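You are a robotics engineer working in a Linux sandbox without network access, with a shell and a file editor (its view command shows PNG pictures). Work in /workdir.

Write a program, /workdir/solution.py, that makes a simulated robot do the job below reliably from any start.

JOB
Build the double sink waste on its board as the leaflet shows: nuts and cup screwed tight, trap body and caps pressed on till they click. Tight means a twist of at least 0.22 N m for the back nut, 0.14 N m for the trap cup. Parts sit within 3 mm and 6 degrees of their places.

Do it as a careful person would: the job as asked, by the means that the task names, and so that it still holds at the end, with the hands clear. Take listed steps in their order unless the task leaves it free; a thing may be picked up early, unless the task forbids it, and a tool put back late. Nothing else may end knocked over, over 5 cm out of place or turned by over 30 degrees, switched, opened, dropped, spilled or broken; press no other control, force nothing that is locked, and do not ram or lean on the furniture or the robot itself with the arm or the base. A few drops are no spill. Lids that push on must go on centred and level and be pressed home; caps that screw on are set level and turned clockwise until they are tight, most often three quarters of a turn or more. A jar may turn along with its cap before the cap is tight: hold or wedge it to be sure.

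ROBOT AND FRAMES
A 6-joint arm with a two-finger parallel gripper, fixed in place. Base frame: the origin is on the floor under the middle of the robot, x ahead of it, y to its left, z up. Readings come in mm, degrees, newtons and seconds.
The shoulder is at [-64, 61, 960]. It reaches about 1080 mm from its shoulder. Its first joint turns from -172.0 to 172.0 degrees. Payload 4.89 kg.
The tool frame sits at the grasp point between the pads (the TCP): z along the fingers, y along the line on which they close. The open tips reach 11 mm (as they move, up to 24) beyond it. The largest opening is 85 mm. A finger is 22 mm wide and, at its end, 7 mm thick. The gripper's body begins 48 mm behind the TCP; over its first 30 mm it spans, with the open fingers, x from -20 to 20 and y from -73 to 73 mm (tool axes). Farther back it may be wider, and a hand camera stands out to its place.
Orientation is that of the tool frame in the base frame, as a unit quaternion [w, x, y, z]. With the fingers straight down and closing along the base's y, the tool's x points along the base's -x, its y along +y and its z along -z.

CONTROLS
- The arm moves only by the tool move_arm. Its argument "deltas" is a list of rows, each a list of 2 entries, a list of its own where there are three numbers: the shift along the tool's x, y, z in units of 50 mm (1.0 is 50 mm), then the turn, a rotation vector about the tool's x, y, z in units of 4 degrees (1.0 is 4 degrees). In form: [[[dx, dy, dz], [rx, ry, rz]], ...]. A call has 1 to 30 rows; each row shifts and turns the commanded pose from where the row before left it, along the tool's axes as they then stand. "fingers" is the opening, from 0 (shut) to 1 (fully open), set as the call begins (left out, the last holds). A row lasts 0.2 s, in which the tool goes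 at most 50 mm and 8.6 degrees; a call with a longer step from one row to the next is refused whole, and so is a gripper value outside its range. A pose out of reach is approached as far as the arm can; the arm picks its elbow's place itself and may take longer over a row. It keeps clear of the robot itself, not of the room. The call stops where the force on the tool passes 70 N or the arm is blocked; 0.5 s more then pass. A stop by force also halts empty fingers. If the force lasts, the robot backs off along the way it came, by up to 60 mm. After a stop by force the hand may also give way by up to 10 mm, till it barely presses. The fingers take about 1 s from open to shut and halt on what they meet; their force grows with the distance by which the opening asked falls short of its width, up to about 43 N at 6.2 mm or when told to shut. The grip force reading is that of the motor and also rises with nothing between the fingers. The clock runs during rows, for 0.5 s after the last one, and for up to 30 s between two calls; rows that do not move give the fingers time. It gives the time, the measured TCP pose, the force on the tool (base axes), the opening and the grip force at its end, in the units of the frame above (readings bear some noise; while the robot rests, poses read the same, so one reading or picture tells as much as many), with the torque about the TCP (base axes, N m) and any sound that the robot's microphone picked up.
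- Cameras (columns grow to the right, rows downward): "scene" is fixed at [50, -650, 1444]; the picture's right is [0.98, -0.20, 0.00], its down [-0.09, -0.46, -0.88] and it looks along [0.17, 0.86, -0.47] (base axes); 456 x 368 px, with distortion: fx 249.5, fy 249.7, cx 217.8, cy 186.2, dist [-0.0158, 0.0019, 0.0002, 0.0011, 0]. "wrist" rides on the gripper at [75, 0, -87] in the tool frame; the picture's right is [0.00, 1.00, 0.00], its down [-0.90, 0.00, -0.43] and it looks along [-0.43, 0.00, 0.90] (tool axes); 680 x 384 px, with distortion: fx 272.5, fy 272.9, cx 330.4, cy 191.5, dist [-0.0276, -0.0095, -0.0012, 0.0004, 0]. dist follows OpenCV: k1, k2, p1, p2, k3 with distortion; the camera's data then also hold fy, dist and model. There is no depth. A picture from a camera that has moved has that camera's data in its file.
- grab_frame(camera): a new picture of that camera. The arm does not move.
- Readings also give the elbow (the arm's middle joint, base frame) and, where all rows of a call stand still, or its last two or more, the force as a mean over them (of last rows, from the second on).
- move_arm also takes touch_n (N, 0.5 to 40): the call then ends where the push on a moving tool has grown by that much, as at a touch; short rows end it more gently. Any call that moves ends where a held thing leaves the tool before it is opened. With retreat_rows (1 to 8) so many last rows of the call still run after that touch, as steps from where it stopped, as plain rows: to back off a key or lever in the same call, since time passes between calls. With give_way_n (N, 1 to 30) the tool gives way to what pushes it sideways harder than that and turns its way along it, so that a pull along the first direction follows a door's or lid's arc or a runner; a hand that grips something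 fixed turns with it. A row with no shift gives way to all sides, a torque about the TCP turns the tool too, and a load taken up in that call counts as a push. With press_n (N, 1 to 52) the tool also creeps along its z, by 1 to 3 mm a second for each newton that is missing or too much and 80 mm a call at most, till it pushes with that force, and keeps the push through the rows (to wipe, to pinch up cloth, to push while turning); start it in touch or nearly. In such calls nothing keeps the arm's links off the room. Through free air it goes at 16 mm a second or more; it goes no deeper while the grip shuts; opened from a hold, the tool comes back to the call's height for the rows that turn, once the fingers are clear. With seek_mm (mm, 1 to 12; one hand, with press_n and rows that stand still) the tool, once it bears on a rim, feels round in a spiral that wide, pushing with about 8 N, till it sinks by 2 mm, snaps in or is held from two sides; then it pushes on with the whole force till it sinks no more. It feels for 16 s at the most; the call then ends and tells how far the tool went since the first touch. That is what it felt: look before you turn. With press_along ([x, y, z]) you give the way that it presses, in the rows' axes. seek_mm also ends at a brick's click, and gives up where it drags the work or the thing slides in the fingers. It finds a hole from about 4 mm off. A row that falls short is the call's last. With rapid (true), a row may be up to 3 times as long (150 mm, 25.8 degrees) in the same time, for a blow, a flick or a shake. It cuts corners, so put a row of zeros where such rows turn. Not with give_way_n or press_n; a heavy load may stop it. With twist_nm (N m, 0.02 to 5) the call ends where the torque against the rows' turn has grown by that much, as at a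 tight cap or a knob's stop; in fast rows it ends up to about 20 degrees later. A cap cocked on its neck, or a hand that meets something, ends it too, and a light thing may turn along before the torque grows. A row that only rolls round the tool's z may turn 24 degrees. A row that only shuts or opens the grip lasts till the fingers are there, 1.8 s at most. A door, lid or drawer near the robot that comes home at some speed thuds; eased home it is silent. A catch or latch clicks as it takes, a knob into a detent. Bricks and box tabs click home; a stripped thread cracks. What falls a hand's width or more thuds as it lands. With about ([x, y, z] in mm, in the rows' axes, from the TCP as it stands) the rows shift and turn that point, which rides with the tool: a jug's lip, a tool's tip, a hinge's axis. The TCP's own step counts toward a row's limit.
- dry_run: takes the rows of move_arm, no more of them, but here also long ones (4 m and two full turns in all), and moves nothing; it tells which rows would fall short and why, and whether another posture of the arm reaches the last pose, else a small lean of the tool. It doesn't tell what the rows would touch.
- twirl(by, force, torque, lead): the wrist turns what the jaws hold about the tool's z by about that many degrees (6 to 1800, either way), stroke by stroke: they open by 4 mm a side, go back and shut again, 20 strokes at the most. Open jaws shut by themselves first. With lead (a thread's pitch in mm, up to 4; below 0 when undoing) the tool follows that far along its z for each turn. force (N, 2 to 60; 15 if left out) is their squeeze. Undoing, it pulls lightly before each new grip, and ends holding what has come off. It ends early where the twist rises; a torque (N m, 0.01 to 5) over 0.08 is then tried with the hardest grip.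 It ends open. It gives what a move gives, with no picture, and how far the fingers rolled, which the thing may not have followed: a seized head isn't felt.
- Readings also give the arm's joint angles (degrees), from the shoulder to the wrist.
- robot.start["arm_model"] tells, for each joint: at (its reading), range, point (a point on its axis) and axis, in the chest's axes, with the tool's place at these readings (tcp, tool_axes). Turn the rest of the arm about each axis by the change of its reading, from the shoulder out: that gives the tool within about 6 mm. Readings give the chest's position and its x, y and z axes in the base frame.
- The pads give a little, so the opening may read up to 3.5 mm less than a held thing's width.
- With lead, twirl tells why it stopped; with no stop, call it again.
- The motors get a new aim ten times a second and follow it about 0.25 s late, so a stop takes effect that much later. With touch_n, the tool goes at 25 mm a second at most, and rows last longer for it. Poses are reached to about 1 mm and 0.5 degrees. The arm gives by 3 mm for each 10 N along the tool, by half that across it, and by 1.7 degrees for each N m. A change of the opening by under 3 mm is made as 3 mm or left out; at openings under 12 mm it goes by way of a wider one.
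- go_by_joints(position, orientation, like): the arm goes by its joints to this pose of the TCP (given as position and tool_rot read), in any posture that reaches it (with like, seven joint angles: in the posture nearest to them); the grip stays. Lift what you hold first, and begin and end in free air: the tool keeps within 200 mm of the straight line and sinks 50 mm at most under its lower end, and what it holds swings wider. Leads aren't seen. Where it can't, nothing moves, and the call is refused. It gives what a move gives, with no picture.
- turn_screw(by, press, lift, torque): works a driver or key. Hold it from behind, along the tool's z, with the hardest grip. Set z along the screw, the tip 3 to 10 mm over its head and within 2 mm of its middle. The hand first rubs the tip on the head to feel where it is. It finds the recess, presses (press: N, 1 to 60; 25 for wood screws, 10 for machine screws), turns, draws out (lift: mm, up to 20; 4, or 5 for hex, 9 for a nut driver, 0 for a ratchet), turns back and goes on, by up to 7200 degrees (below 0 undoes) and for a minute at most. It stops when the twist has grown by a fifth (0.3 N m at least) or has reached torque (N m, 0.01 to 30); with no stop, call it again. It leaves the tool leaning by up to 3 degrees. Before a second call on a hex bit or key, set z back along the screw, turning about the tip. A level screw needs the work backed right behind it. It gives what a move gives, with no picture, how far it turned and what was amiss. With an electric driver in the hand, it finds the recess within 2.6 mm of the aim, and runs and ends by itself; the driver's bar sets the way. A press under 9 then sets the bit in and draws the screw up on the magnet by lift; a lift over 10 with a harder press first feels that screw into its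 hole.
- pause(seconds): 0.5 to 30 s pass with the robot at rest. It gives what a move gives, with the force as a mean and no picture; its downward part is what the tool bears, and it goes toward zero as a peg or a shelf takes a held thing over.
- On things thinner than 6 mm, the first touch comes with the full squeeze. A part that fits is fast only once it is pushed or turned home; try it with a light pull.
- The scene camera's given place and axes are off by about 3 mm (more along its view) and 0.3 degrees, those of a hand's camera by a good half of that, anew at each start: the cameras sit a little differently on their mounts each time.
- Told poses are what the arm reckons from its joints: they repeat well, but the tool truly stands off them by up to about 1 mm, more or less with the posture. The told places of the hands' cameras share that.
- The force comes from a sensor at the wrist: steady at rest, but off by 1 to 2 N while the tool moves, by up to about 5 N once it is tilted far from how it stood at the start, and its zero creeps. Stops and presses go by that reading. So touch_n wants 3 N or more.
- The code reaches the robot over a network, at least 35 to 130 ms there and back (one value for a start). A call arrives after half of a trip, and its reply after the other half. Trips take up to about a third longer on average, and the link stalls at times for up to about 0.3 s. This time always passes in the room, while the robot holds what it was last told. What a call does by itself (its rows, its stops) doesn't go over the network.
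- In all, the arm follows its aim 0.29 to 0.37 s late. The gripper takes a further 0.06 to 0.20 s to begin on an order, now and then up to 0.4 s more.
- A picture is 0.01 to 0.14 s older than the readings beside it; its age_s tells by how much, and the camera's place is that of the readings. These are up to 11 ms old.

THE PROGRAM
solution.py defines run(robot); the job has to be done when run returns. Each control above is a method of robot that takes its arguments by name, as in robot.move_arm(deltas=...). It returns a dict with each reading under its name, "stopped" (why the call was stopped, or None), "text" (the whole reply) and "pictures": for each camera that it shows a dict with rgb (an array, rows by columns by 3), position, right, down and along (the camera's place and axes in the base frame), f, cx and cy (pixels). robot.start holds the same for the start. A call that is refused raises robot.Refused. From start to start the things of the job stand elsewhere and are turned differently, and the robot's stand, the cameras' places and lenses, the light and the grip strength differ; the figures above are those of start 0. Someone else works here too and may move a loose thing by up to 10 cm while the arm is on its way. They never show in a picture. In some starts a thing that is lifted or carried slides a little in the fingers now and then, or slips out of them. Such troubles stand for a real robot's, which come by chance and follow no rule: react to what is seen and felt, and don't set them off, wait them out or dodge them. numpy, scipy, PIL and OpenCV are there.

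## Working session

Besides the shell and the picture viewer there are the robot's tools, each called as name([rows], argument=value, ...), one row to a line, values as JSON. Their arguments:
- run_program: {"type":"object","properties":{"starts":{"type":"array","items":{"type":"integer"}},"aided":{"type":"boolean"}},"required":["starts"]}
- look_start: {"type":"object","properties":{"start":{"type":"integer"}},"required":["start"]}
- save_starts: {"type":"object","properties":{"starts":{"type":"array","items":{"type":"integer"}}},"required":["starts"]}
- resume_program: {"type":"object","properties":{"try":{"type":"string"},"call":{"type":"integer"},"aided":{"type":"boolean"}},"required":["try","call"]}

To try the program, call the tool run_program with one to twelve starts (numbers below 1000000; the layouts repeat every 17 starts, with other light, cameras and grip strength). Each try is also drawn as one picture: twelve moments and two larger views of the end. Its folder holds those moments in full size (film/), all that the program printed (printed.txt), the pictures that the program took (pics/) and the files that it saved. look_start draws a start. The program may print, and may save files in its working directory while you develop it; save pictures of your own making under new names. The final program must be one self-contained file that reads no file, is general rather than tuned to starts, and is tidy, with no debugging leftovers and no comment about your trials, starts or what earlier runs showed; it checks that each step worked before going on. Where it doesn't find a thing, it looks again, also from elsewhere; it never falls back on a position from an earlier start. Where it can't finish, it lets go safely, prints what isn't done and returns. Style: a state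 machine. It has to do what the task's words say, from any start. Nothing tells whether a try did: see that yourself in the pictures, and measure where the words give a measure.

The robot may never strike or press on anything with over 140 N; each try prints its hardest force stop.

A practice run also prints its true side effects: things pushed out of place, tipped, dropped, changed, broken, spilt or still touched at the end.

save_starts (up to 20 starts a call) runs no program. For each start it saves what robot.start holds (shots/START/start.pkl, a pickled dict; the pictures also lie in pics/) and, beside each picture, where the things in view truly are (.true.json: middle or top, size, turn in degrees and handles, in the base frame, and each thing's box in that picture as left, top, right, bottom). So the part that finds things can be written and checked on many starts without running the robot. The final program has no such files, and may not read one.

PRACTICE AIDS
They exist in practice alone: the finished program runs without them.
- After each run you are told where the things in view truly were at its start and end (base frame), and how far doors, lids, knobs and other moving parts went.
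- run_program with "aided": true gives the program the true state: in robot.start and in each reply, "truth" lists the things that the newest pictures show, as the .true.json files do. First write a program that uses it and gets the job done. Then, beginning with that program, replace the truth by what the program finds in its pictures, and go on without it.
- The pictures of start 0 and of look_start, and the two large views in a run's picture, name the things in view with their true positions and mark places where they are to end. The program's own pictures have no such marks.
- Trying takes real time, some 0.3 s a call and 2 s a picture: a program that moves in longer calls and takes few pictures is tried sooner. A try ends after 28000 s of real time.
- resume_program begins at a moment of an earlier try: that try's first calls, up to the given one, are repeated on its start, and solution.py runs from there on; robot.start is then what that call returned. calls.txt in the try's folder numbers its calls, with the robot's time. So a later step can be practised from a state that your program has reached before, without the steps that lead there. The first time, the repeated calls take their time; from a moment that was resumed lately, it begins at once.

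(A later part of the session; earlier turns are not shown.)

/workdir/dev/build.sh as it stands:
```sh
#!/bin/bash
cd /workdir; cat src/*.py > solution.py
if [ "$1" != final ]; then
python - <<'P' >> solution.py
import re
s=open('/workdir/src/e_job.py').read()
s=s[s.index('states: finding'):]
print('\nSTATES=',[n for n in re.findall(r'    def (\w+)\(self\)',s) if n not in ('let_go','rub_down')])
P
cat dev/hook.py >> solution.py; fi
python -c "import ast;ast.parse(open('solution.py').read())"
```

run_program(starts=[90,91,92,93,94,95,96,97,98,99,100,104])

```text
start 90: the program ran to its end; ended at 782 s after 388 calls; force stops 0; side effects: none; picture: runs/045_start90/film.png
truly, at the start (base frame, mm): twin pipe middle [724.0, 231.0, 766.0], turned -95.0 degrees; gasket middle [478.0, 422.0, 724.0], turned 94.0 degrees; seal ring middle [512.0, 531.0, 724.0], turned -135.0 degrees; gasket middle [645.0, -105.0, 724.0], turned -113.0 degrees; seal ring middle [471.0, 88.0, 724.0], turned 163.0 degrees; dip tube middle [490.0, 233.0, 743.0], turned 124.0 degrees; back nut middle [602.0, 537.0, 727.0], turned 73.0 degrees; blanking cap middle [446.0, 313.0, 729.0], turned -31.0 degrees; back nut middle [826.0, -60.0, 727.0], turned -135.0 degrees; blanking cap middle [691.0, 25.0, 729.0], turned -9.0 degrees; trap body middle [771.0, 553.0, 754.0], turned -97.0 degrees; trap cup middle [616.0, 7.0, 744.0], turned -133.0 degrees
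truly, at the end (base frame, mm): twin pipe middle [610.0, 250.0, 821.0], turned -90.0 degrees; seal ring middle [610.0, 360.0, 771.0], turned -135.0 degrees; back nut middle [610.0, 140.0, 757.0], turned 63.0 degrees; blanking cap middle [610.0, 182.0, 855.0], turned -30.0 degrees; back nut middle [610.0, 360.0, 757.0], turned -143.0 degrees; blanking cap middle [610.0, 318.0, 856.0], turned -9.0 degrees; trap body middle [625.0, 250.0, 880.0], turned -90.0 degrees; trap cup middle [610.0, 250.0, 927.0], turned -136.0 degrees; leaflet middle [884.0, 250.0, 853.0], turned -90.0 degrees
calls 388 time 781.6 cpu 59

start 91: the program ran to its end; ended at 980 s after 504 calls; force stops 0; side effects: none; picture: runs/045_start91/film.png
truly, at the start (base frame, mm): twin pipe middle [605.0, 365.0, 766.0], turned 4.0 degrees; gasket middle [722.0, 536.0, 724.0], turned -109.0 degrees; seal ring middle [448.0, 457.0, 724.0], turned 126.0 degrees; gasket middle [782.0, -51.0, 724.0], turned -37.0 degrees; seal ring middle [507.0, 286.0, 724.0], turned -176.0 degrees; dip tube middle [830.0, 32.0, 743.0], turned -124.0 degrees; back nut middle [782.0, 633.0, 727.0], turned 31.0 degrees; blanking cap middle [505.0, 170.0, 729.0], turned -30.0 degrees; back nut middle [557.0, 86.0, 727.0], turned 178.0 degrees; blanking cap middle [719.0, 185.0, 729.0], turned -27.0 degrees; trap body middle [595.0, 679.0, 754.0], turned 41.0 degrees; trap cup middle [681.0, 65.0, 744.0], turned -126.0 degrees
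truly, at the end (base frame, mm): twin pipe middle [610.0, 300.0, 821.0], turned -90.0 degrees; gasket middle [611.0, 190.0, 746.0], turned 71.0 degrees; back nut middle [610.0, 410.0, 757.0], turned 50.0 degrees; blanking cap middle [609.0, 232.0, 856.0], turned -30.0 degrees; back nut middle [610.0, 190.0, 757.0], turned 169.0 degrees; blanking cap middle [611.0, 368.0, 856.0], turned -47.0 degrees; trap body middle [624.0, 300.0, 880.0], turned -91.0 degrees; trap cup middle [610.0, 300.0, 927.0], turned -128.0 degrees; leaflet middle [876.0, 293.0, 853.0], turned -89.0 degrees
put_on: the part slipped out of the fingers
pick: the seal ring is not where it was
calls 504 time 979.7 cpu 73

start 92: the program ran to its end; ended at 969 s after 450 calls; force stops 0; side effects: none; picture: runs/045_start92/film.png
truly, at the start (base frame, mm): twin pipe middle [865.0, 415.0, 766.0], turned -89.0 degrees; gasket middle [601.0, 541.0, 724.0], turned 38.0 degrees; seal ring middle [650.0, 725.0, 724.0], turned -164.0 degrees; gasket middle [692.0, 100.0, 724.0], turned 2.0 degrees; seal ring middle [581.0, 189.0, 724.0], turned -62.0 degrees; dip tube middle [877.0, -1.0, 743.0], turned 108.0 degrees; back nut middle [700.0, 586.0, 727.0], turned 155.0 degrees; blanking cap middle [630.0, 323.0, 729.0], turned -21.0 degrees; back nut middle [637.0, -20.0, 727.0], turned 132.0 degrees; blanking cap middle [634.0, 401.0, 729.0], turned 18.0 degrees; trap body middle [822.0, 671.0, 754.0], turned 94.0 degrees; trap cup middle [762.0, 9.0, 744.0], turned -97.0 degrees
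truly, at the end (base frame, mm): twin pipe middle [760.0, 351.0, 821.0], turned -90.0 degrees; gasket middle [760.0, 460.0, 746.0], turned 51.0 degrees; seal ring middle [760.0, 460.0, 771.0], turned -164.0 degrees; back nut middle [760.0, 460.0, 757.0], turned 147.0 degrees; blanking cap middle [760.0, 283.0, 855.0], turned -22.0 degrees; back nut middle [760.0, 240.0, 757.0], turned 124.0 degrees; blanking cap middle [761.0, 418.0, 856.0], turned 18.0 degrees; trap body middle [774.0, 350.0, 880.0], turned -91.0 degrees; trap cup middle [760.0, 351.0, 927.0], turned -97.0 degrees; leaflet middle [1034.0, 350.0, 853.0], turned -90.0 degrees
calls 450 time 968.8 cpu 106

start 93: the program ran to its end; ended at 810 s after 397 calls; force stops 0; side effects: none; picture: runs/045_start93/film.png
truly, at the start (base frame, mm): twin pipe middle [828.0, 265.0, 766.0], turned -83.0 degrees; gasket middle [578.0, 360.0, 724.0], turned -150.0 degrees; seal ring middle [623.0, 512.0, 724.0], turned 21.0 degrees; gasket middle [776.0, -63.0, 724.0], turned 60.0 degrees; seal ring middle [593.0, 201.0, 724.0], turned 158.0 degrees; dip tube middle [750.0, 64.0, 743.0], turned -121.0 degrees; back nut middle [749.0, 522.0, 727.0], turned 105.0 degrees; blanking cap middle [527.0, 156.0, 729.0], turned 71.0 degrees; back nut middle [829.0, 37.0, 727.0], turned -18.0 degrees; blanking cap middle [581.0, 100.0, 729.0], turned -35.0 degrees; trap body middle [724.0, 653.0, 754.0], turned 127.0 degrees; trap cup middle [572.0, -10.0, 744.0], turned -113.0 degrees
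truly, at the end (base frame, mm): twin pipe middle [710.0, 300.0, 821.0], turned -90.0 degrees; gasket middle [710.0, 189.0, 746.0], turned -145.0 degrees; seal ring middle [710.0, 411.0, 771.0], turned 21.0 degrees; gasket middle [710.0, 410.0, 746.0], turned 60.0 degrees; seal ring middle [710.0, 190.0, 771.0], turned 157.0 degrees; back nut middle [710.0, 410.0, 757.0], turned 94.0 degrees; blanking cap middle [709.0, 232.0, 856.0], turned 71.0 degrees; back nut middle [710.0, 190.0, 757.0], turned -27.0 degrees; blanking cap middle [710.0, 368.0, 855.0], turned -36.0 degrees; trap body middle [725.0, 300.0, 880.0], turned -89.0 degrees; trap cup middle [710.0, 300.0, 927.0], turned -113.0 degrees; leaflet middle [984.0, 300.0, 853.0], turned -90.0 degrees
calls 397 time 810.0 cpu 62

start 94: the program ran to its end; ended at 1112 s after 538 calls; force stops 0; side effects: none; picture: runs/045_start94/film.png
truly, at the start (base frame, mm): twin pipe middle [587.0, -568.0, 766.0], turned -138.0 degrees; gasket middle [719.0, -189.0, 724.0], turned -47.0 degrees; seal ring middle [443.0, -388.0, 724.0], turned -149.0 degrees; gasket middle [294.0, -503.0, 724.0], turned 144.0 degrees; seal ring middle [238.0, -766.0, 724.0], turned 20.0 degrees; dip tube middle [237.0, -593.0, 743.0], turned -168.0 degrees; back nut middle [771.0, -402.0, 727.0], turned 36.0 degrees; blanking cap middle [388.0, -474.0, 729.0], turned -30.0 degrees; back nut middle [140.0, -718.0, 727.0], turned -28.0 degrees; blanking cap middle [568.0, -245.0, 729.0], turned 48.0 degrees; trap body middle [621.0, -346.0, 754.0], turned -158.0 degrees; trap cup middle [402.0, -740.0, 744.0], turned 135.0 degrees
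truly, at the end (base frame, mm): twin pipe middle [502.0, -502.0, 821.0], turned -135.0 degrees; back nut middle [580.0, -424.0, 757.0], turned 8.0 degrees; blanking cap middle [551.0, -454.0, 855.0], turned 53.0 degrees; back nut middle [424.0, -580.0, 757.0], turned -37.0 degrees; blanking cap middle [454.0, -550.0, 856.0], turned 47.0 degrees; trap body middle [512.0, -512.0, 880.0], turned -136.0 degrees; trap cup middle [502.0, -502.0, 927.0], turned 136.0 degrees; leaflet middle [645.0, -737.0, 853.0], turned -134.0 degrees
set_aside: the part slipped out of the fingers
put_on: the twin pipe does not go on
put_on: the part slipped out of the fingers
calls 538 time 1112.2 cpu 102

start 95: the program ran to its end; ended at 1015 s after 486 calls; force stops 0; side effects: none; picture: runs/045_start95/film.png
truly, at the start (base frame, mm): twin pipe middle [835.0, 399.0, 766.0], turned 95.0 degrees; gasket middle [717.0, 782.0, 724.0], turned 92.0 degrees; seal ring middle [560.0, 650.0, 724.0], turned -116.0 degrees; gasket middle [583.0, 545.0, 724.0], turned -131.0 degrees; seal ring middle [717.0, 118.0, 724.0], turned -171.0 degrees; dip tube middle [629.0, 102.0, 743.0], turned 95.0 degrees; back nut middle [721.0, 648.0, 727.0], turned -179.0 degrees; blanking cap middle [574.0, 423.0, 729.0], turned -4.0 degrees; back nut middle [552.0, 57.0, 727.0], turned -95.0 degrees; blanking cap middle [610.0, 335.0, 729.0], turned -14.0 degrees; trap body middle [869.0, 677.0, 754.0], turned 115.0 degrees; trap cup middle [840.0, 174.0, 744.0], turned -173.0 degrees
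truly, at the end (base frame, mm): twin pipe middle [710.0, 400.0, 821.0], turned 90.0 degrees; gasket middle [709.0, 290.0, 746.0], turned 102.0 degrees; seal ring middle [710.0, 510.0, 771.0], turned -116.0 degrees; gasket middle [710.0, 510.0, 746.0], turned -131.0 degrees; back nut middle [710.0, 510.0, 757.0], turned 175.0 degrees; blanking cap middle [710.0, 468.0, 855.0], turned -5.0 degrees; back nut middle [710.0, 290.0, 757.0], turned -109.0 degrees; blanking cap middle [710.0, 332.0, 855.0], turned -14.0 degrees; trap body middle [725.0, 400.0, 880.0], turned -90.0 degrees; trap cup middle [710.0, 400.0, 927.0], turned -174.0 degrees; leaflet middle [984.0, 400.0, 853.0], turned -90.0 degrees
set_aside: the part slipped out of the fingers
pick: the seal ring is not where it was
calls 486 time 1015.0 cpu 81

start 96: the program ran to its end; ended at 1107 s after 499 calls; force stops 0; side effects: none; picture: runs/045_start96/film.png
truly, at the start (base frame, mm): twin pipe middle [879.0, 242.0, 766.0], turned -85.0 degrees; gasket middle [674.0, 620.0, 724.0], turned 97.0 degrees; seal ring middle [580.0, 433.0, 724.0], turned -46.0 degrees; gasket middle [701.0, -33.0, 724.0], turned 8.0 degrees; seal ring middle [622.0, -39.0, 724.0], turned -12.0 degrees; dip tube middle [719.0, -161.0, 743.0], turned 31.0 degrees; back nut middle [790.0, 456.0, 727.0], turned 66.0 degrees; blanking cap middle [674.0, 125.0, 729.0], turned 176.0 degrees; back nut middle [632.0, 284.0, 727.0], turned -39.0 degrees; blanking cap middle [791.0, -63.0, 729.0], turned 175.0 degrees; trap body middle [930.0, 589.0, 754.0], turned 45.0 degrees; trap cup middle [890.0, 52.0, 744.0], turned -172.0 degrees
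truly, at the end (base frame, mm): twin pipe middle [760.0, 250.0, 821.0], turned 90.0 degrees; gasket middle [760.0, 139.0, 746.0], turned 20.0 degrees; seal ring middle [760.0, 140.0, 771.0], turned -12.0 degrees; back nut middle [760.0, 360.0, 757.0], turned 58.0 degrees; blanking cap middle [760.0, 182.0, 856.0], turned 176.0 degrees; back nut middle [760.0, 140.0, 757.0], turned -49.0 degrees; blanking cap middle [760.0, 318.0, 855.0], turned 175.0 degrees; trap body middle [775.0, 250.0, 880.0], turned -90.0 degrees; trap cup middle [760.0, 250.0, 927.0], turned -172.0 degrees; leaflet middle [1034.0, 250.0, 853.0], turned -90.0 degrees
put_on: the part slipped out of the fingers
put_on: the part slipped out of the fingers
calls 499 time 1107.3 cpu 178

start 97: the program ran to its end; ended at 884 s after 431 calls; force stops 0; side effects: none; picture: runs/045_start97/film.png
truly, at the start (base frame, mm): twin pipe middle [880.0, 390.0, 766.0], turned -85.0 degrees; gasket middle [624.0, 359.0, 724.0], turned 157.0 degrees; seal ring middle [878.0, 586.0, 724.0], turned -107.0 degrees; gasket middle [763.0, 160.0, 724.0], turned 59.0 degrees; seal ring middle [645.0, 224.0, 724.0], turned 32.0 degrees; dip tube middle [837.0, 163.0, 743.0], turned -76.0 degrees; back nut middle [793.0, 706.0, 727.0], turned -37.0 degrees; blanking cap middle [673.0, 445.0, 729.0], turned 178.0 degrees; back nut middle [841.0, -24.0, 727.0], turned 174.0 degrees; blanking cap middle [629.0, 519.0, 729.0], turned -37.0 degrees; trap body middle [678.0, 750.0, 754.0], turned -30.0 degrees; trap cup middle [645.0, 88.0, 744.0], turned 173.0 degrees
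truly, at the end (base frame, mm): twin pipe middle [760.0, 400.0, 821.0], turned -90.0 degrees; seal ring middle [760.0, 510.0, 771.0], turned -107.0 degrees; gasket middle [760.0, 510.0, 746.0], turned 55.0 degrees; back nut middle [760.0, 290.0, 757.0], turned -45.0 degrees; blanking cap middle [760.0, 332.0, 855.0], turned 178.0 degrees; back nut middle [760.0, 510.0, 757.0], turned 165.0 degrees; blanking cap middle [760.0, 468.0, 855.0], turned -37.0 degrees; trap body middle [775.0, 400.0, 880.0], turned -90.0 degrees; trap cup middle [760.0, 400.0, 927.0], turned 173.0 degrees; leaflet middle [1034.0, 400.0, 853.0], turned -90.0 degrees
calls 431 time 883.6 cpu 69

start 98: the program ran to its end; ended at 867 s after 417 calls; force stops 0; side effects: none; picture: runs/045_start98/film.png
truly, at the start (base frame, mm): twin pipe middle [734.0, 405.0, 766.0], turned -84.0 degrees; gasket middle [572.0, 647.0, 724.0], turned -38.0 degrees; seal ring middle [622.0, 513.0, 724.0], turned -176.0 degrees; gasket middle [547.0, 418.0, 724.0], turned 97.0 degrees; seal ring middle [527.0, 282.0, 724.0], turned -153.0 degrees; dip tube middle [650.0, -23.0, 743.0], turned 110.0 degrees; back nut middle [743.0, 631.0, 727.0], turned 32.0 degrees; blanking cap middle [492.0, 353.0, 729.0], turned -80.0 degrees; back nut middle [748.0, -111.0, 727.0], turned -171.0 degrees; blanking cap middle [715.0, 0.0, 729.0], turned -66.0 degrees; trap body middle [532.0, 522.0, 754.0], turned 157.0 degrees; trap cup middle [772.0, 202.0, 744.0], turned -162.0 degrees
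truly, at the end (base frame, mm): twin pipe middle [660.0, 300.0, 821.0], turned -90.0 degrees; gasket middle [660.0, 410.0, 746.0], turned -49.0 degrees; seal ring middle [660.0, 410.0, 771.0], turned -176.0 degrees; back nut middle [660.0, 410.0, 757.0], turned 21.0 degrees; blanking cap middle [660.0, 232.0, 855.0], turned -80.0 degrees; back nut middle [660.0, 190.0, 757.0], turned 178.0 degrees; blanking cap middle [660.0, 368.0, 855.0], turned -66.0 degrees; trap body middle [675.0, 300.0, 880.0], turned -90.0 degrees; trap cup middle [660.0, 300.0, 927.0], turned -163.0 degrees; leaflet middle [931.0, 272.0, 853.0], turned -90.0 degrees
calls 417 time 867.1 cpu 64

start 99: the program ran to its end; ended at 836 s after 410 calls; force stops 0; side effects: none; picture: runs/045_start99/film.png
truly, at the start (base frame, mm): twin pipe middle [823.0, 225.0, 766.0], turned -91.0 degrees; gasket middle [597.0, 373.0, 724.0], turned 19.0 degrees; seal ring middle [571.0, 556.0, 724.0], turned -116.0 degrees; gasket middle [588.0, 219.0, 724.0], turned -21.0 degrees; seal ring middle [576.0, 64.0, 724.0], turned 11.0 degrees; dip tube middle [772.0, -100.0, 743.0], turned 49.0 degrees; back nut middle [804.0, 423.0, 727.0], turned 175.0 degrees; blanking cap middle [722.0, 426.0, 729.0], turned 108.0 degrees; back nut middle [799.0, -174.0, 727.0], turned 120.0 degrees; blanking cap middle [640.0, -146.0, 729.0], turned 64.0 degrees; trap body middle [789.0, 553.0, 754.0], turned -11.0 degrees; trap cup middle [779.0, -15.0, 744.0], turned 20.0 degrees
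truly, at the end (base frame, mm): twin pipe middle [710.0, 200.0, 821.0], turned -90.0 degrees; gasket middle [710.0, 90.0, 746.0], turned -14.0 degrees; back nut middle [710.0, 310.0, 757.0], turned 165.0 degrees; blanking cap middle [710.0, 268.0, 855.0], turned 107.0 degrees; back nut middle [710.0, 90.0, 757.0], turned 109.0 degrees; blanking cap middle [710.0, 132.0, 855.0], turned 63.0 degrees; trap body middle [725.0, 200.0, 880.0], turned -90.0 degrees; trap cup middle [710.0, 200.0, 927.0], turned 17.0 degrees; leaflet middle [975.0, 277.0, 853.0], turned -91.0 degrees
pick: the seal ring is not where it was
calls 410 time 836.0 cpu 62

start 100: the program ran to its end; ended at 819 s after 399 calls; force stops 0; side effects: none; picture: runs/045_start100/film.png
truly, at the start (base frame, mm): twin pipe middle [757.0, 284.0, 766.0], turned -90.0 degrees; gasket middle [682.0, 593.0, 724.0], turned 120.0 degrees; seal ring middle [601.0, 663.0, 724.0], turned 1.0 degrees; gasket middle [521.0, 201.0, 724.0], turned -128.0 degrees; seal ring middle [569.0, -28.0, 724.0], turned 53.0 degrees; dip tube middle [708.0, -34.0, 743.0], turned 6.0 degrees; back nut middle [531.0, 409.0, 727.0], turned 18.0 degrees; blanking cap middle [482.0, 495.0, 729.0], turned 82.0 degrees; back nut middle [816.0, -2.0, 727.0], turned -17.0 degrees; blanking cap middle [555.0, 549.0, 729.0], turned 129.0 degrees; trap body middle [823.0, 558.0, 754.0], turned 9.0 degrees; trap cup middle [543.0, 108.0, 744.0], turned -14.0 degrees
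truly, at the end (base frame, mm): twin pipe middle [660.0, 300.0, 821.0], turned -90.0 degrees; gasket middle [660.0, 410.0, 746.0], turned 108.0 degrees; gasket middle [660.0, 190.0, 746.0], turned -136.0 degrees; back nut middle [660.0, 190.0, 757.0], turned 10.0 degrees; blanking cap middle [660.0, 232.0, 855.0], turned 82.0 degrees; back nut middle [660.0, 410.0, 757.0], turned -27.0 degrees; blanking cap middle [661.0, 368.0, 856.0], turned 169.0 degrees; trap body middle [675.0, 300.0, 880.0], turned -90.0 degrees; trap cup middle [660.0, 300.0, 927.0], turned -14.0 degrees; leaflet middle [922.0, 268.0, 853.0], turned -88.0 degrees
calls 399 time 819.2 cpu 60

start 104: the program ran to its end; ended at 807 s after 398 calls; force stops 0; side effects: none; picture: runs/045_start104/film.png
truly, at the start (base frame, mm): twin pipe middle [769.0, 387.0, 766.0], turned -85.0 degrees; gasket middle [553.0, 630.0, 724.0], turned -88.0 degrees; seal ring middle [569.0, 547.0, 724.0], turned -173.0 degrees; gasket middle [553.0, -62.0, 724.0], turned -94.0 degrees; seal ring middle [572.0, 93.0, 724.0], turned -67.0 degrees; dip tube middle [786.0, -50.0, 743.0], turned 33.0 degrees; back nut middle [512.0, 464.0, 727.0], turned 163.0 degrees; blanking cap middle [560.0, 312.0, 729.0], turned 20.0 degrees; back nut middle [531.0, 211.0, 727.0], turned -86.0 degrees; blanking cap middle [533.0, 385.0, 729.0], turned -99.0 degrees; trap body middle [754.0, 635.0, 754.0], turned -121.0 degrees; trap cup middle [669.0, -79.0, 744.0], turned -149.0 degrees; leaflet middle [924.0, 213.0, 853.0], turned -89.0 degrees
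truly, at the end (base frame, mm): twin pipe middle [660.0, 300.0, 821.0], turned -90.0 degrees; gasket middle [660.0, 190.0, 746.0], turned -106.0 degrees; back nut middle [660.0, 410.0, 757.0], turned 153.0 degrees; blanking cap middle [659.0, 232.0, 856.0], turned 20.0 degrees; back nut middle [660.0, 190.0, 757.0], turned -95.0 degrees; blanking cap middle [660.0, 368.0, 855.0], turned -100.0 degrees; trap body middle [675.0, 300.0, 880.0], turned -90.0 degrees; trap cup middle [660.0, 300.0, 927.0], turned -150.0 degrees; leaflet middle [924.0, 213.0, 853.0], turned -89.0 degrees
calls 398 time 807.1 cpu 62
```

```bash
cd /workdir && grep -h -A6 "== square_outlet" runs/045*/trace.txt | grep "fit trap" | awk '{print $(NF-2), $NF}' | tr '\n' ';'; echo; for s in 91 92 94 95 96; do echo "--- $s"; grep "ANY\|!!\|== set_aside\|== take_off\|== search\|plan " runs/045_start$s/trace.txt | sed 's/TRUE.*//' | cut -c1-130; done; grep -h "press_n': 8" runs/045*/trace.txt | sed "s/the tool went since the first touch//" | cut -c12-190
```

```text
-0.1 0.97;0.7 0.98;-0.3 0.97;3.4 0.95;-0.1 0.96;0.9 0.94;-45.4 0.95;-0.0 0.98;0.7 0.96;-0.2 0.93;0.0 0.95;0.7 0.97;
--- 91
== set_aside twin pipe 
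== set_aside back nut 
!! Slipped the part slipped out of the fingers
== take_off gasket 
== search  
   ANY gasket centre [753.   73.  723.3] bottom 719.3 tilt 0 dir 0 yaw 0 
!! Setback the seal ring is not where it was
== search  
   ANY seal ring centre [441.  321.5 723.3] bottom 719.3 tilt 0 dir 0 yaw 0 
--- 92
== search  
   ANY trap body centre [836.7 672.7 753.6] bottom 719.6 tilt 0 dir 0 yaw -176 
== set_aside seal ring 
== set_aside trap body 
--- 94
== set_aside trap body 
!! Slipped the part slipped out of the fingers
== search  
   ANY trap body centre [ 590.  -298.3  753.8] bottom 719.8 tilt 0 dir 0 yaw -67 
!! Setback the twin pipe does not go on
== set_aside twin pipe 
!! Slipped the part slipped out of the fingers
== search  
   ANY blanking cap centre [ 411.4 -467.1  728. ] bottom 719.8 tilt 180 dir -90 yaw 0 
   plan [-46. -45.  90.]
   plan [-46. -45.  90.]
== set_aside blanking cap 
== search  
   ANY blanking cap centre [ 241.  -756.4  733.8] bottom 719.8 tilt 87 dir 165 yaw 255 
   plan [-15. -45.  87.]
   plan [-15. -45.  87.]
== set_aside blanking cap 
== search  
   ANY blanking cap centre [ 209.1 -752.2  728.8] bottom 719.8 tilt 0 dir 0 yaw 0 
--- 95
== set_aside back nut 
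!! Slipped the part slipped out of the fingers
== search  
   ANY back nut centre [724.4 645.  727.1] bottom 719.6 tilt 0 dir 0 yaw 0 
== set_aside back nut 
== set_aside gasket 
== set_aside trap body 
!! Setback the seal ring is not where it was
== search  
   ANY seal ring centre [748.2  48.2 723.6] bottom 719.6 tilt 0 dir 0 yaw 0 
--- 96
== set_aside trap body 
!! Slipped the part slipped out of the fingers
== search  
   ANY twin pipe centre [831.7 243.2 754.4] bottom 718.5 tilt 75 dir -176 yaw 274 
   plan [  4. -35.  75.]
   plan [  4. -35.  75.]
== set_aside twin pipe 
== search  
   ANY twin pipe centre [628.  315.4 764.5] bottom 718.5 tilt 0 dir 0 yaw 94 
!! Slipped the part slipped out of the fingers
== search  
   ANY twin pipe centre [619.6 300.3 764.5] bottom 718.5 tilt 0 dir 0 yaw 95 
 n15 [661.0, 366.9, 875.4] y87.7 l0.2 F [-0.8  0.1  6.2] Mz 0.04 g 26.4 {'press_n': 8}  
 n15 [660.2, 409.6, 789.6] y46.7 l0.1 F [-1.4 -0.1  4.5] Mz 0.0 g 51.5 {'press_n': 8}  
 n15 [609.3, 299.9, 876.7] y-0.6 l0.1 F [-2.  -0.6  6.2] Mz -0.07 g 38.6 {'press_n': 8}  
 n15 [760.7, 240.2, 792.8] y16.3 l0.1 F [-1.7 -3.1  1.8] Mz 0.03 g 52.2 {'press_n': 8}  
 n15 [760.8, 418.2, 875.8] y34.0 l0.4 F [-0.8 -0.3  6. ] Mz 0.03 g 26.6 {'press_n': 8}  
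 n15 [503.0, -502.5, 896.6] y-45.0 l0.3 F [-0.2  0.8  6.2] Mz -0.11 g 38.8 {'press_n': 8}  
 n3  [501.9, -502.8, 896.4] y-45.2 l0.2 F [0.  0.3 6.7] Mz -0.13 g 38.8 {'press_n': 8, 'seek_mm': 4}  {'': [-1.2, -0.6, -0.4]}
 n15 [760.8, 182.0, 873.3] y-0.5 l0.3 F [-0.7  0.3  5.8] Mz 0.02 g 26.8 {'press_n': 8}  
 n15 [760.3, 331.7, 875.2] y-4.4 l0.2 F [0.7 0.5 6.2] Mz 0.02 g 26.7 {'press_n': 8}  
```

```bash
cd /workdir && f=$(grep -l "yaw -45.4 share" runs/045*/trace.txt); echo $f; grep -n "fit trap body" runs/045_start92/trace.txt | head -4;  grep -n "== search" -B3 -A1 runs/045_start92/trace.txt | cut -c1-150| head; grep "cand" runs/045_start92/trace.txt | head -4; n=$(grep -n "pipe does not go" runs/045_start94/trace.txt | cut -d: -f1); tail -n +$((n-24)) runs/045_start94/trace.txt | head -60 | cut -c1-150
```

```text
runs/045_start94/trace.txt
57:   fit trap body [759.    6.5 719.6] yaw 83.5 share 0.31
122:   fit trap body [837.1 673.3 719.6] yaw -175.6 share 1.00
128:   fit trap body [837.2 672.9 719.6] yaw -175.6 share 0.94
521:   fit trap body [870.5 145.1 719.6] yaw -146.3 share 0.91
56-  50 PIC 19 
57-   fit trap body [759.    6.5 719.6] yaw 83.5 share 0.31
58-== choose  
59:== search  
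60-  51  114.5 n3  [761.5, 8.4, 1014.5] y34.6 l0.3 F [-0.1 -0.1  0.3] Mz 0.03 g 85.1   
   cand trap body centre [837.1 673.5 753.9] bottom 719.6 tilt 180 dir -29 yaw 61 0.72
== choose seal ring 
== pick twin pipe twin pipe centre [ 588.2 -567.9  765.8] bottom 719.8 tilt 0 dir 0 yaw 42
 266  566.2 n1  [581.0, -424.3, 856.3] y-76.6 l0.1 F [ 0.   0.2 -0.3] Mz -0.01 g 43.1   
 267  567.7 n4  [587.9, -567.9, 856.9] y-47.6 l0.4 F [-0.1 -0.1 -0.3] Mz 0.0 g 52.4 {'gap': 52.5}  
 268 PIC 43 
   fit twin pipe [ 588.  -567.9  719.8] yaw 42.2 share 0.78
   -> locate 0.23 [ 588.  -567.9  719.8]
 269  568.9 n1  [588.1, -567.7, 846.6] y-47.6 l0.2 F [-0.1  0.5  0.1] Mz 0.01 g 52.4   
 270  571.0 n7  [587.9, -567.5, 817.7] y-47.6 l0.3 F [0.3 0.3 0.1] Mz 0.0 g 52.4 {'touch_n': np.float64(6.0)}  
   lower slack [-0.11, -0.15, 0.15] err [-0.07, 0.39, -0.09] False
 271 PIC 44 
   fit twin pipe [ 587.9 -567.9  719.8] yaw 42.3 share 0.61
   -> locate 0.11 [ 587.9 -567.9  719.8]
 272  573.1 n2  [587.8, -567.5, 818.1] y-47.9 l0.2 F [0.1 0.3 0.5] Mz 0.04 g 38.8 {'gap': 0}  
 273  574.2 n2  [588.2, -568.4, 842.6] y-47.9 l0.2 F [ 0.4  0.5 -1.6] Mz -0.01 g 38.8   
== put_on twin pipe 
 274  575.6 n3  [587.9, -567.9, 913.2] y-47.9 l0.1 F [ 0.3  0.3 -1.7] Mz 0.01 g 38.8   
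 275  577.1 n4  [502.8, -502.4, 913.4] y-45.4 l0.2 F [-0.1 -0.2 -1.5] Mz 0.01 g 38.8   
 276  578.4 n3  [503.1, -502.8, 903.1] y-45.4 l0.2 F [-0.1  0.3 -1.2] Mz 0.0 g 38.8   
 277  580.1 n13 [502.9, -501.4, 896.3] y-44.9 l0.1 F [ 0.4  0.1 -0.5] Mz 0.02 g 38.8 {'touch_n': 5} row 6: TOUCH 
   lower slack [-0.13, 0.44, 0.0] err [-0.04, 0.85, 27.2] True
 278  583.8 n15 [503.0, -502.5, 896.6] y-45.0 l0.3 F [-0.2  0.8  6.2] Mz -0.11 g 38.8 {'press_n': 8}  
 279  600.7 n3  [501.9, -502.8, 896.4] y-45.2 l0.2 F [0.  0.3 6.7] Mz -0.13 g 38.8 {'press_n': 8, 'seek_mm': 4}  {'the tool went since the first touch
 280  602.0 n3  [501.7, -502.3, 932.0] y-45.2 l0.2 F [-0.1  0.2 -1.7] Mz 0.01 g 38.8   
!! Setback the twin pipe does not go on
== recover twin pipe 
== set_aside twin pipe 
 281  604.0 n5  [643.4, -526.6, 931.4] y-47.6 l0.1 F [ 0.  -0.2 -1.6] Mz -0.01 g 38.8   
 282  605.5 n3  [643.1, -527.0, 910.1] y-47.6 l0.1 F [ 0.1 -0.1 -1.1] Mz 0.0 g 38.8 {'touch_n': 10}  
 283  609.4 n16 [642.5, -527.4, 833.8] y-48.2 l0.2 F [-0.2  0.3 -0.9] Mz -0.01 g 38.8 {'touch_n': np.float64(6.0)}  
   lower slack [-0.12, -0.19, 0.0] err [-0.45, -0.16, 0.7] False
 284  611.6 n9  [642.9, -527.8, 821.5] y-47.6 l0.1 F [0.3 0.  0.4] Mz -0.02 g 38.8 {'touch_n': np.float64(5.0)} row 8: TOUCH 
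   lower slack [0.27, -0.03, -0.56] err [-0.05, -0.56, 11.4] True
 285  613.1 n2  [642.9, -526.8, 821.4] y-47.6 l0.1 F [0.  0.  0.3] Mz 0.0 g 50.7 {'gap': 50.5}  
 286  614.2 n2  [642.6, -526.4, 849.6] y-47.6 l0.1 F [-0.2  0.2 -0.4] Mz -0.02 g 50.7   
== choose twin pipe 
== pick twin pipe twin pipe centre [ 643.  -528.2  765.8] bottom 719.8 tilt 0 dir 0 yaw 43
 287  616.1 n1  [642.9, -526.6, 856.3] y-47.6 l0.1 F [ 0.1  0.1 -0.1] Mz -0.01 g 50.7   
 288  617.0 n1  [643.1, -527.8, 856.7] y-47.6 l0.1 F [-0.2  0.3 -0.1] Mz -0.01 g 53.6 {'gap': 52.5}  
 289 PIC 45 
   fit twin pipe [ 643.2 -527.2  719.8] yaw 47.6 share 0.67
   -> locate 1.0 [ 643.2 -527.2  719.8]
 290  618.2 n1  [643.0, -527.5, 846.5] y-42.5 l0.2 F [0.2 0.6 0.3] Mz 0.0 g 53.6   
 291  620.3 n7  [643.1, -527.1, 818.1] y-42.5 l0.2 F [ 0.  -0.2  0.2] Mz 0.02 g 53.6 {'touch_n': np.float64(6.0)}  
   lower slack [0.18, 0.21, 0.23] err [-0.13, 0.14, 0.31] False
 292 PIC 46 
   fit twin pipe [ 643.3 -526.8  719.8] yaw 47.6 share 0.62
   -> locate 0.4 [ 643.3 -526.8  719.8]
 293  622.4 n2  [643.2, -527.3, 818.1] y-42.5 l0.1 F [-0.1  0.2  0.5] Mz 0.01 g 38.8 {'gap': 0}  
 294  623.5 n2  [643.2, -526.9, 842.6] y-42.5 l0.3 F [ 0.   0.3 -1.7] Mz -0.01 g 38.8   
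== put_on twin pipe 
 295  624.8 n3  [643.1, -527.1, 913.6] y-42.5 l0.2 F [ 0.4  0.1 -1.5] Mz -0.01 g 38.8   
 296  626.5 n5  [503.4, -503.1, 913.2] y-44.7 l0.2 F [ 0.2  0.3 -0.8] Mz 0.0 g 38.8   
 297  627.9 n3  [503.7, -503.2, 903.9] y-44.7 l0.2 F [-0.1  0.2 -1.3] Mz 0.0 g 38.8   
 298  631.1 n13 [503.6, -502.4, 873.6] y-45.2 l0.1 F [ 0.   0.4 -0.9] Mz 0.01 g 38.8 {'touch_n': 5} row 13: TOUCH 
   lower slack [-0.29, 0.44, -0.64] err [0.26, 0.25, 4.5] True
 299  632.4 n2  [503.6, -502.4, 873.7] y-45.2 l0.1 F [-0.1  0.5  0.2] Mz 0.01 g 50.7 {'gap': 50.5}  
 300  633.5 n2  [503.4, -502.4, 902.6] y-45.2 l0.1 F [-0.2  0.   0. ] Mz -0.03 g 50.7   
== check twin pipe 
 301  634.9 n1  [503.4, -502.4, 902.6] y-45.2 l0.1 F [-0.1 -0.3  0.2] Mz -0.01 g 27.9 {'gap': 28}  
```

```bash
cd /workdir && cp -r src dev/src_v3 && dev/build.sh final && wc solution.py && awk 'length>120{print FILENAME":"FNR": "length": "$0}' src/*.py; python -m pyflakes solution.py 2>&1 | head; python - <<'P'
import ast,re,collections
s=open('/workdir/solution.py').read(); t=ast.parse(s)
names=set()
for n in ast.walk(t):
    if isinstance(n,(ast.FunctionDef,ast.ClassDef)): names.add(n.name)
    if isinstance(n,ast.Attribute) and isinstance(n.ctx,ast.Store): names.add(n.attr)
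    if isinstance(n,ast.Name) and isinstance(n.ctx,ast.Store): names.add(n.id)
print([n for n in names if len(re.findall(r'\b'+n+r'\b',s))<2])
for f in ast.walk(t):
    if isinstance(f,ast.FunctionDef):
        st={n.id for n in ast.walk(f) if isinstance(n,ast.Name) and isinstance(n.ctx,ast.Store)}|{a.arg for a in f.args.args}
        ld={n.id for n in ast.walk(f) if isinstance(n,ast.Name) and isinstance(n.ctx,ast.Load)}
        if st-ld-{'_','self'}: print(f.name,st-ld)
P
```

```text
 1679  9717 82395 solution.py
src/b_view.py:129: 122:             change = np.linalg.solve((slope.T * weight) @ slope + np.eye(len(basis)), (slope.T * weight) @ miss - strayed)
src/b_view.py:200: 122:     return np.array([at_height(values[:2], values[4]), at_height(values[2:4], values[4])]), values[6:], hit / max(seen, 1)
src/c_parts.py:332: 123:     parts = [Part(kind, middle, 0.0, rotation((tilt, 0, 0)) @ rotation(spin * UP)) for tilt, spin in ((0, 0), *kind.falls)]
src/c_parts.py:333: 124:     return [part.moved(middle - part.centre).resting_on(middle[2] + level) for part in parts for level in (0, BOARD_HEIGHT)]
src/c_parts.py:374: 122:     guesses = [guess for model in resting_models(kind, middle) for guess in guess_places(model, views, palette, 90, 1, 0)]
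src/d_plan.py:139: 121:         touched = (np.linalg.norm(plan[:, None, :2] - pillars[:, :2], axis=-1) < plan[:, None, 3] + pillars[:, 3]).any(0)
src/d_plan.py:200: 124:         return [(yaw, lean, 0) for yaw in yaws for lean in (0, -15, 15, -30, 30, -45, 45, 55) if part.width(yaw) < FULL_GAP]
src/d_plan.py:255: 122:         pillars = np.vstack([self.leaflet] + [part.pillars() for part in self.parts() if apart(part.foot, seat.foot) > 5])
src/d_plan.py:299: 123:         """The parts to be set down anew: those that are toppled, in the way or hard to take, and their near neighbours."""
src/d_plan.py:318: 122:             near = np.linalg.norm(shapes[:, None, :2] - pillars[:, :2], axis=-1) < shapes[:, None, 3] + pillars[:, 3] + 14
src/d_plan.py:325: 125:                 route = [self.linkage.within_reach(start.raised_to(z)), *route, self.linkage.within_reach(goal.raised_to(z))]
src/e_job.py:113: 122:         return fit_any_way(guess.kind, self.masked(views, guess), self.palette, at_height(guess.centre, self.scene.table))
src/e_job.py:203: 121:                 middle, half_width, views = scene.middle, 640, self.look_round(skew - 3 * self.vain_searches.count(kind))
src/e_job.py:205: 123:             for sighting in find_parts(models, self.masked(views, models[0]), self.palette, half_width, scene.is_open)[:2]:
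src/e_job.py:282: 121:         """Puts the held part on a free place of the table. A toppled one is swung toward upright, and looked at anew."""
python3.13: No module named pyflakes
[]
measure_board {'arm'}
```

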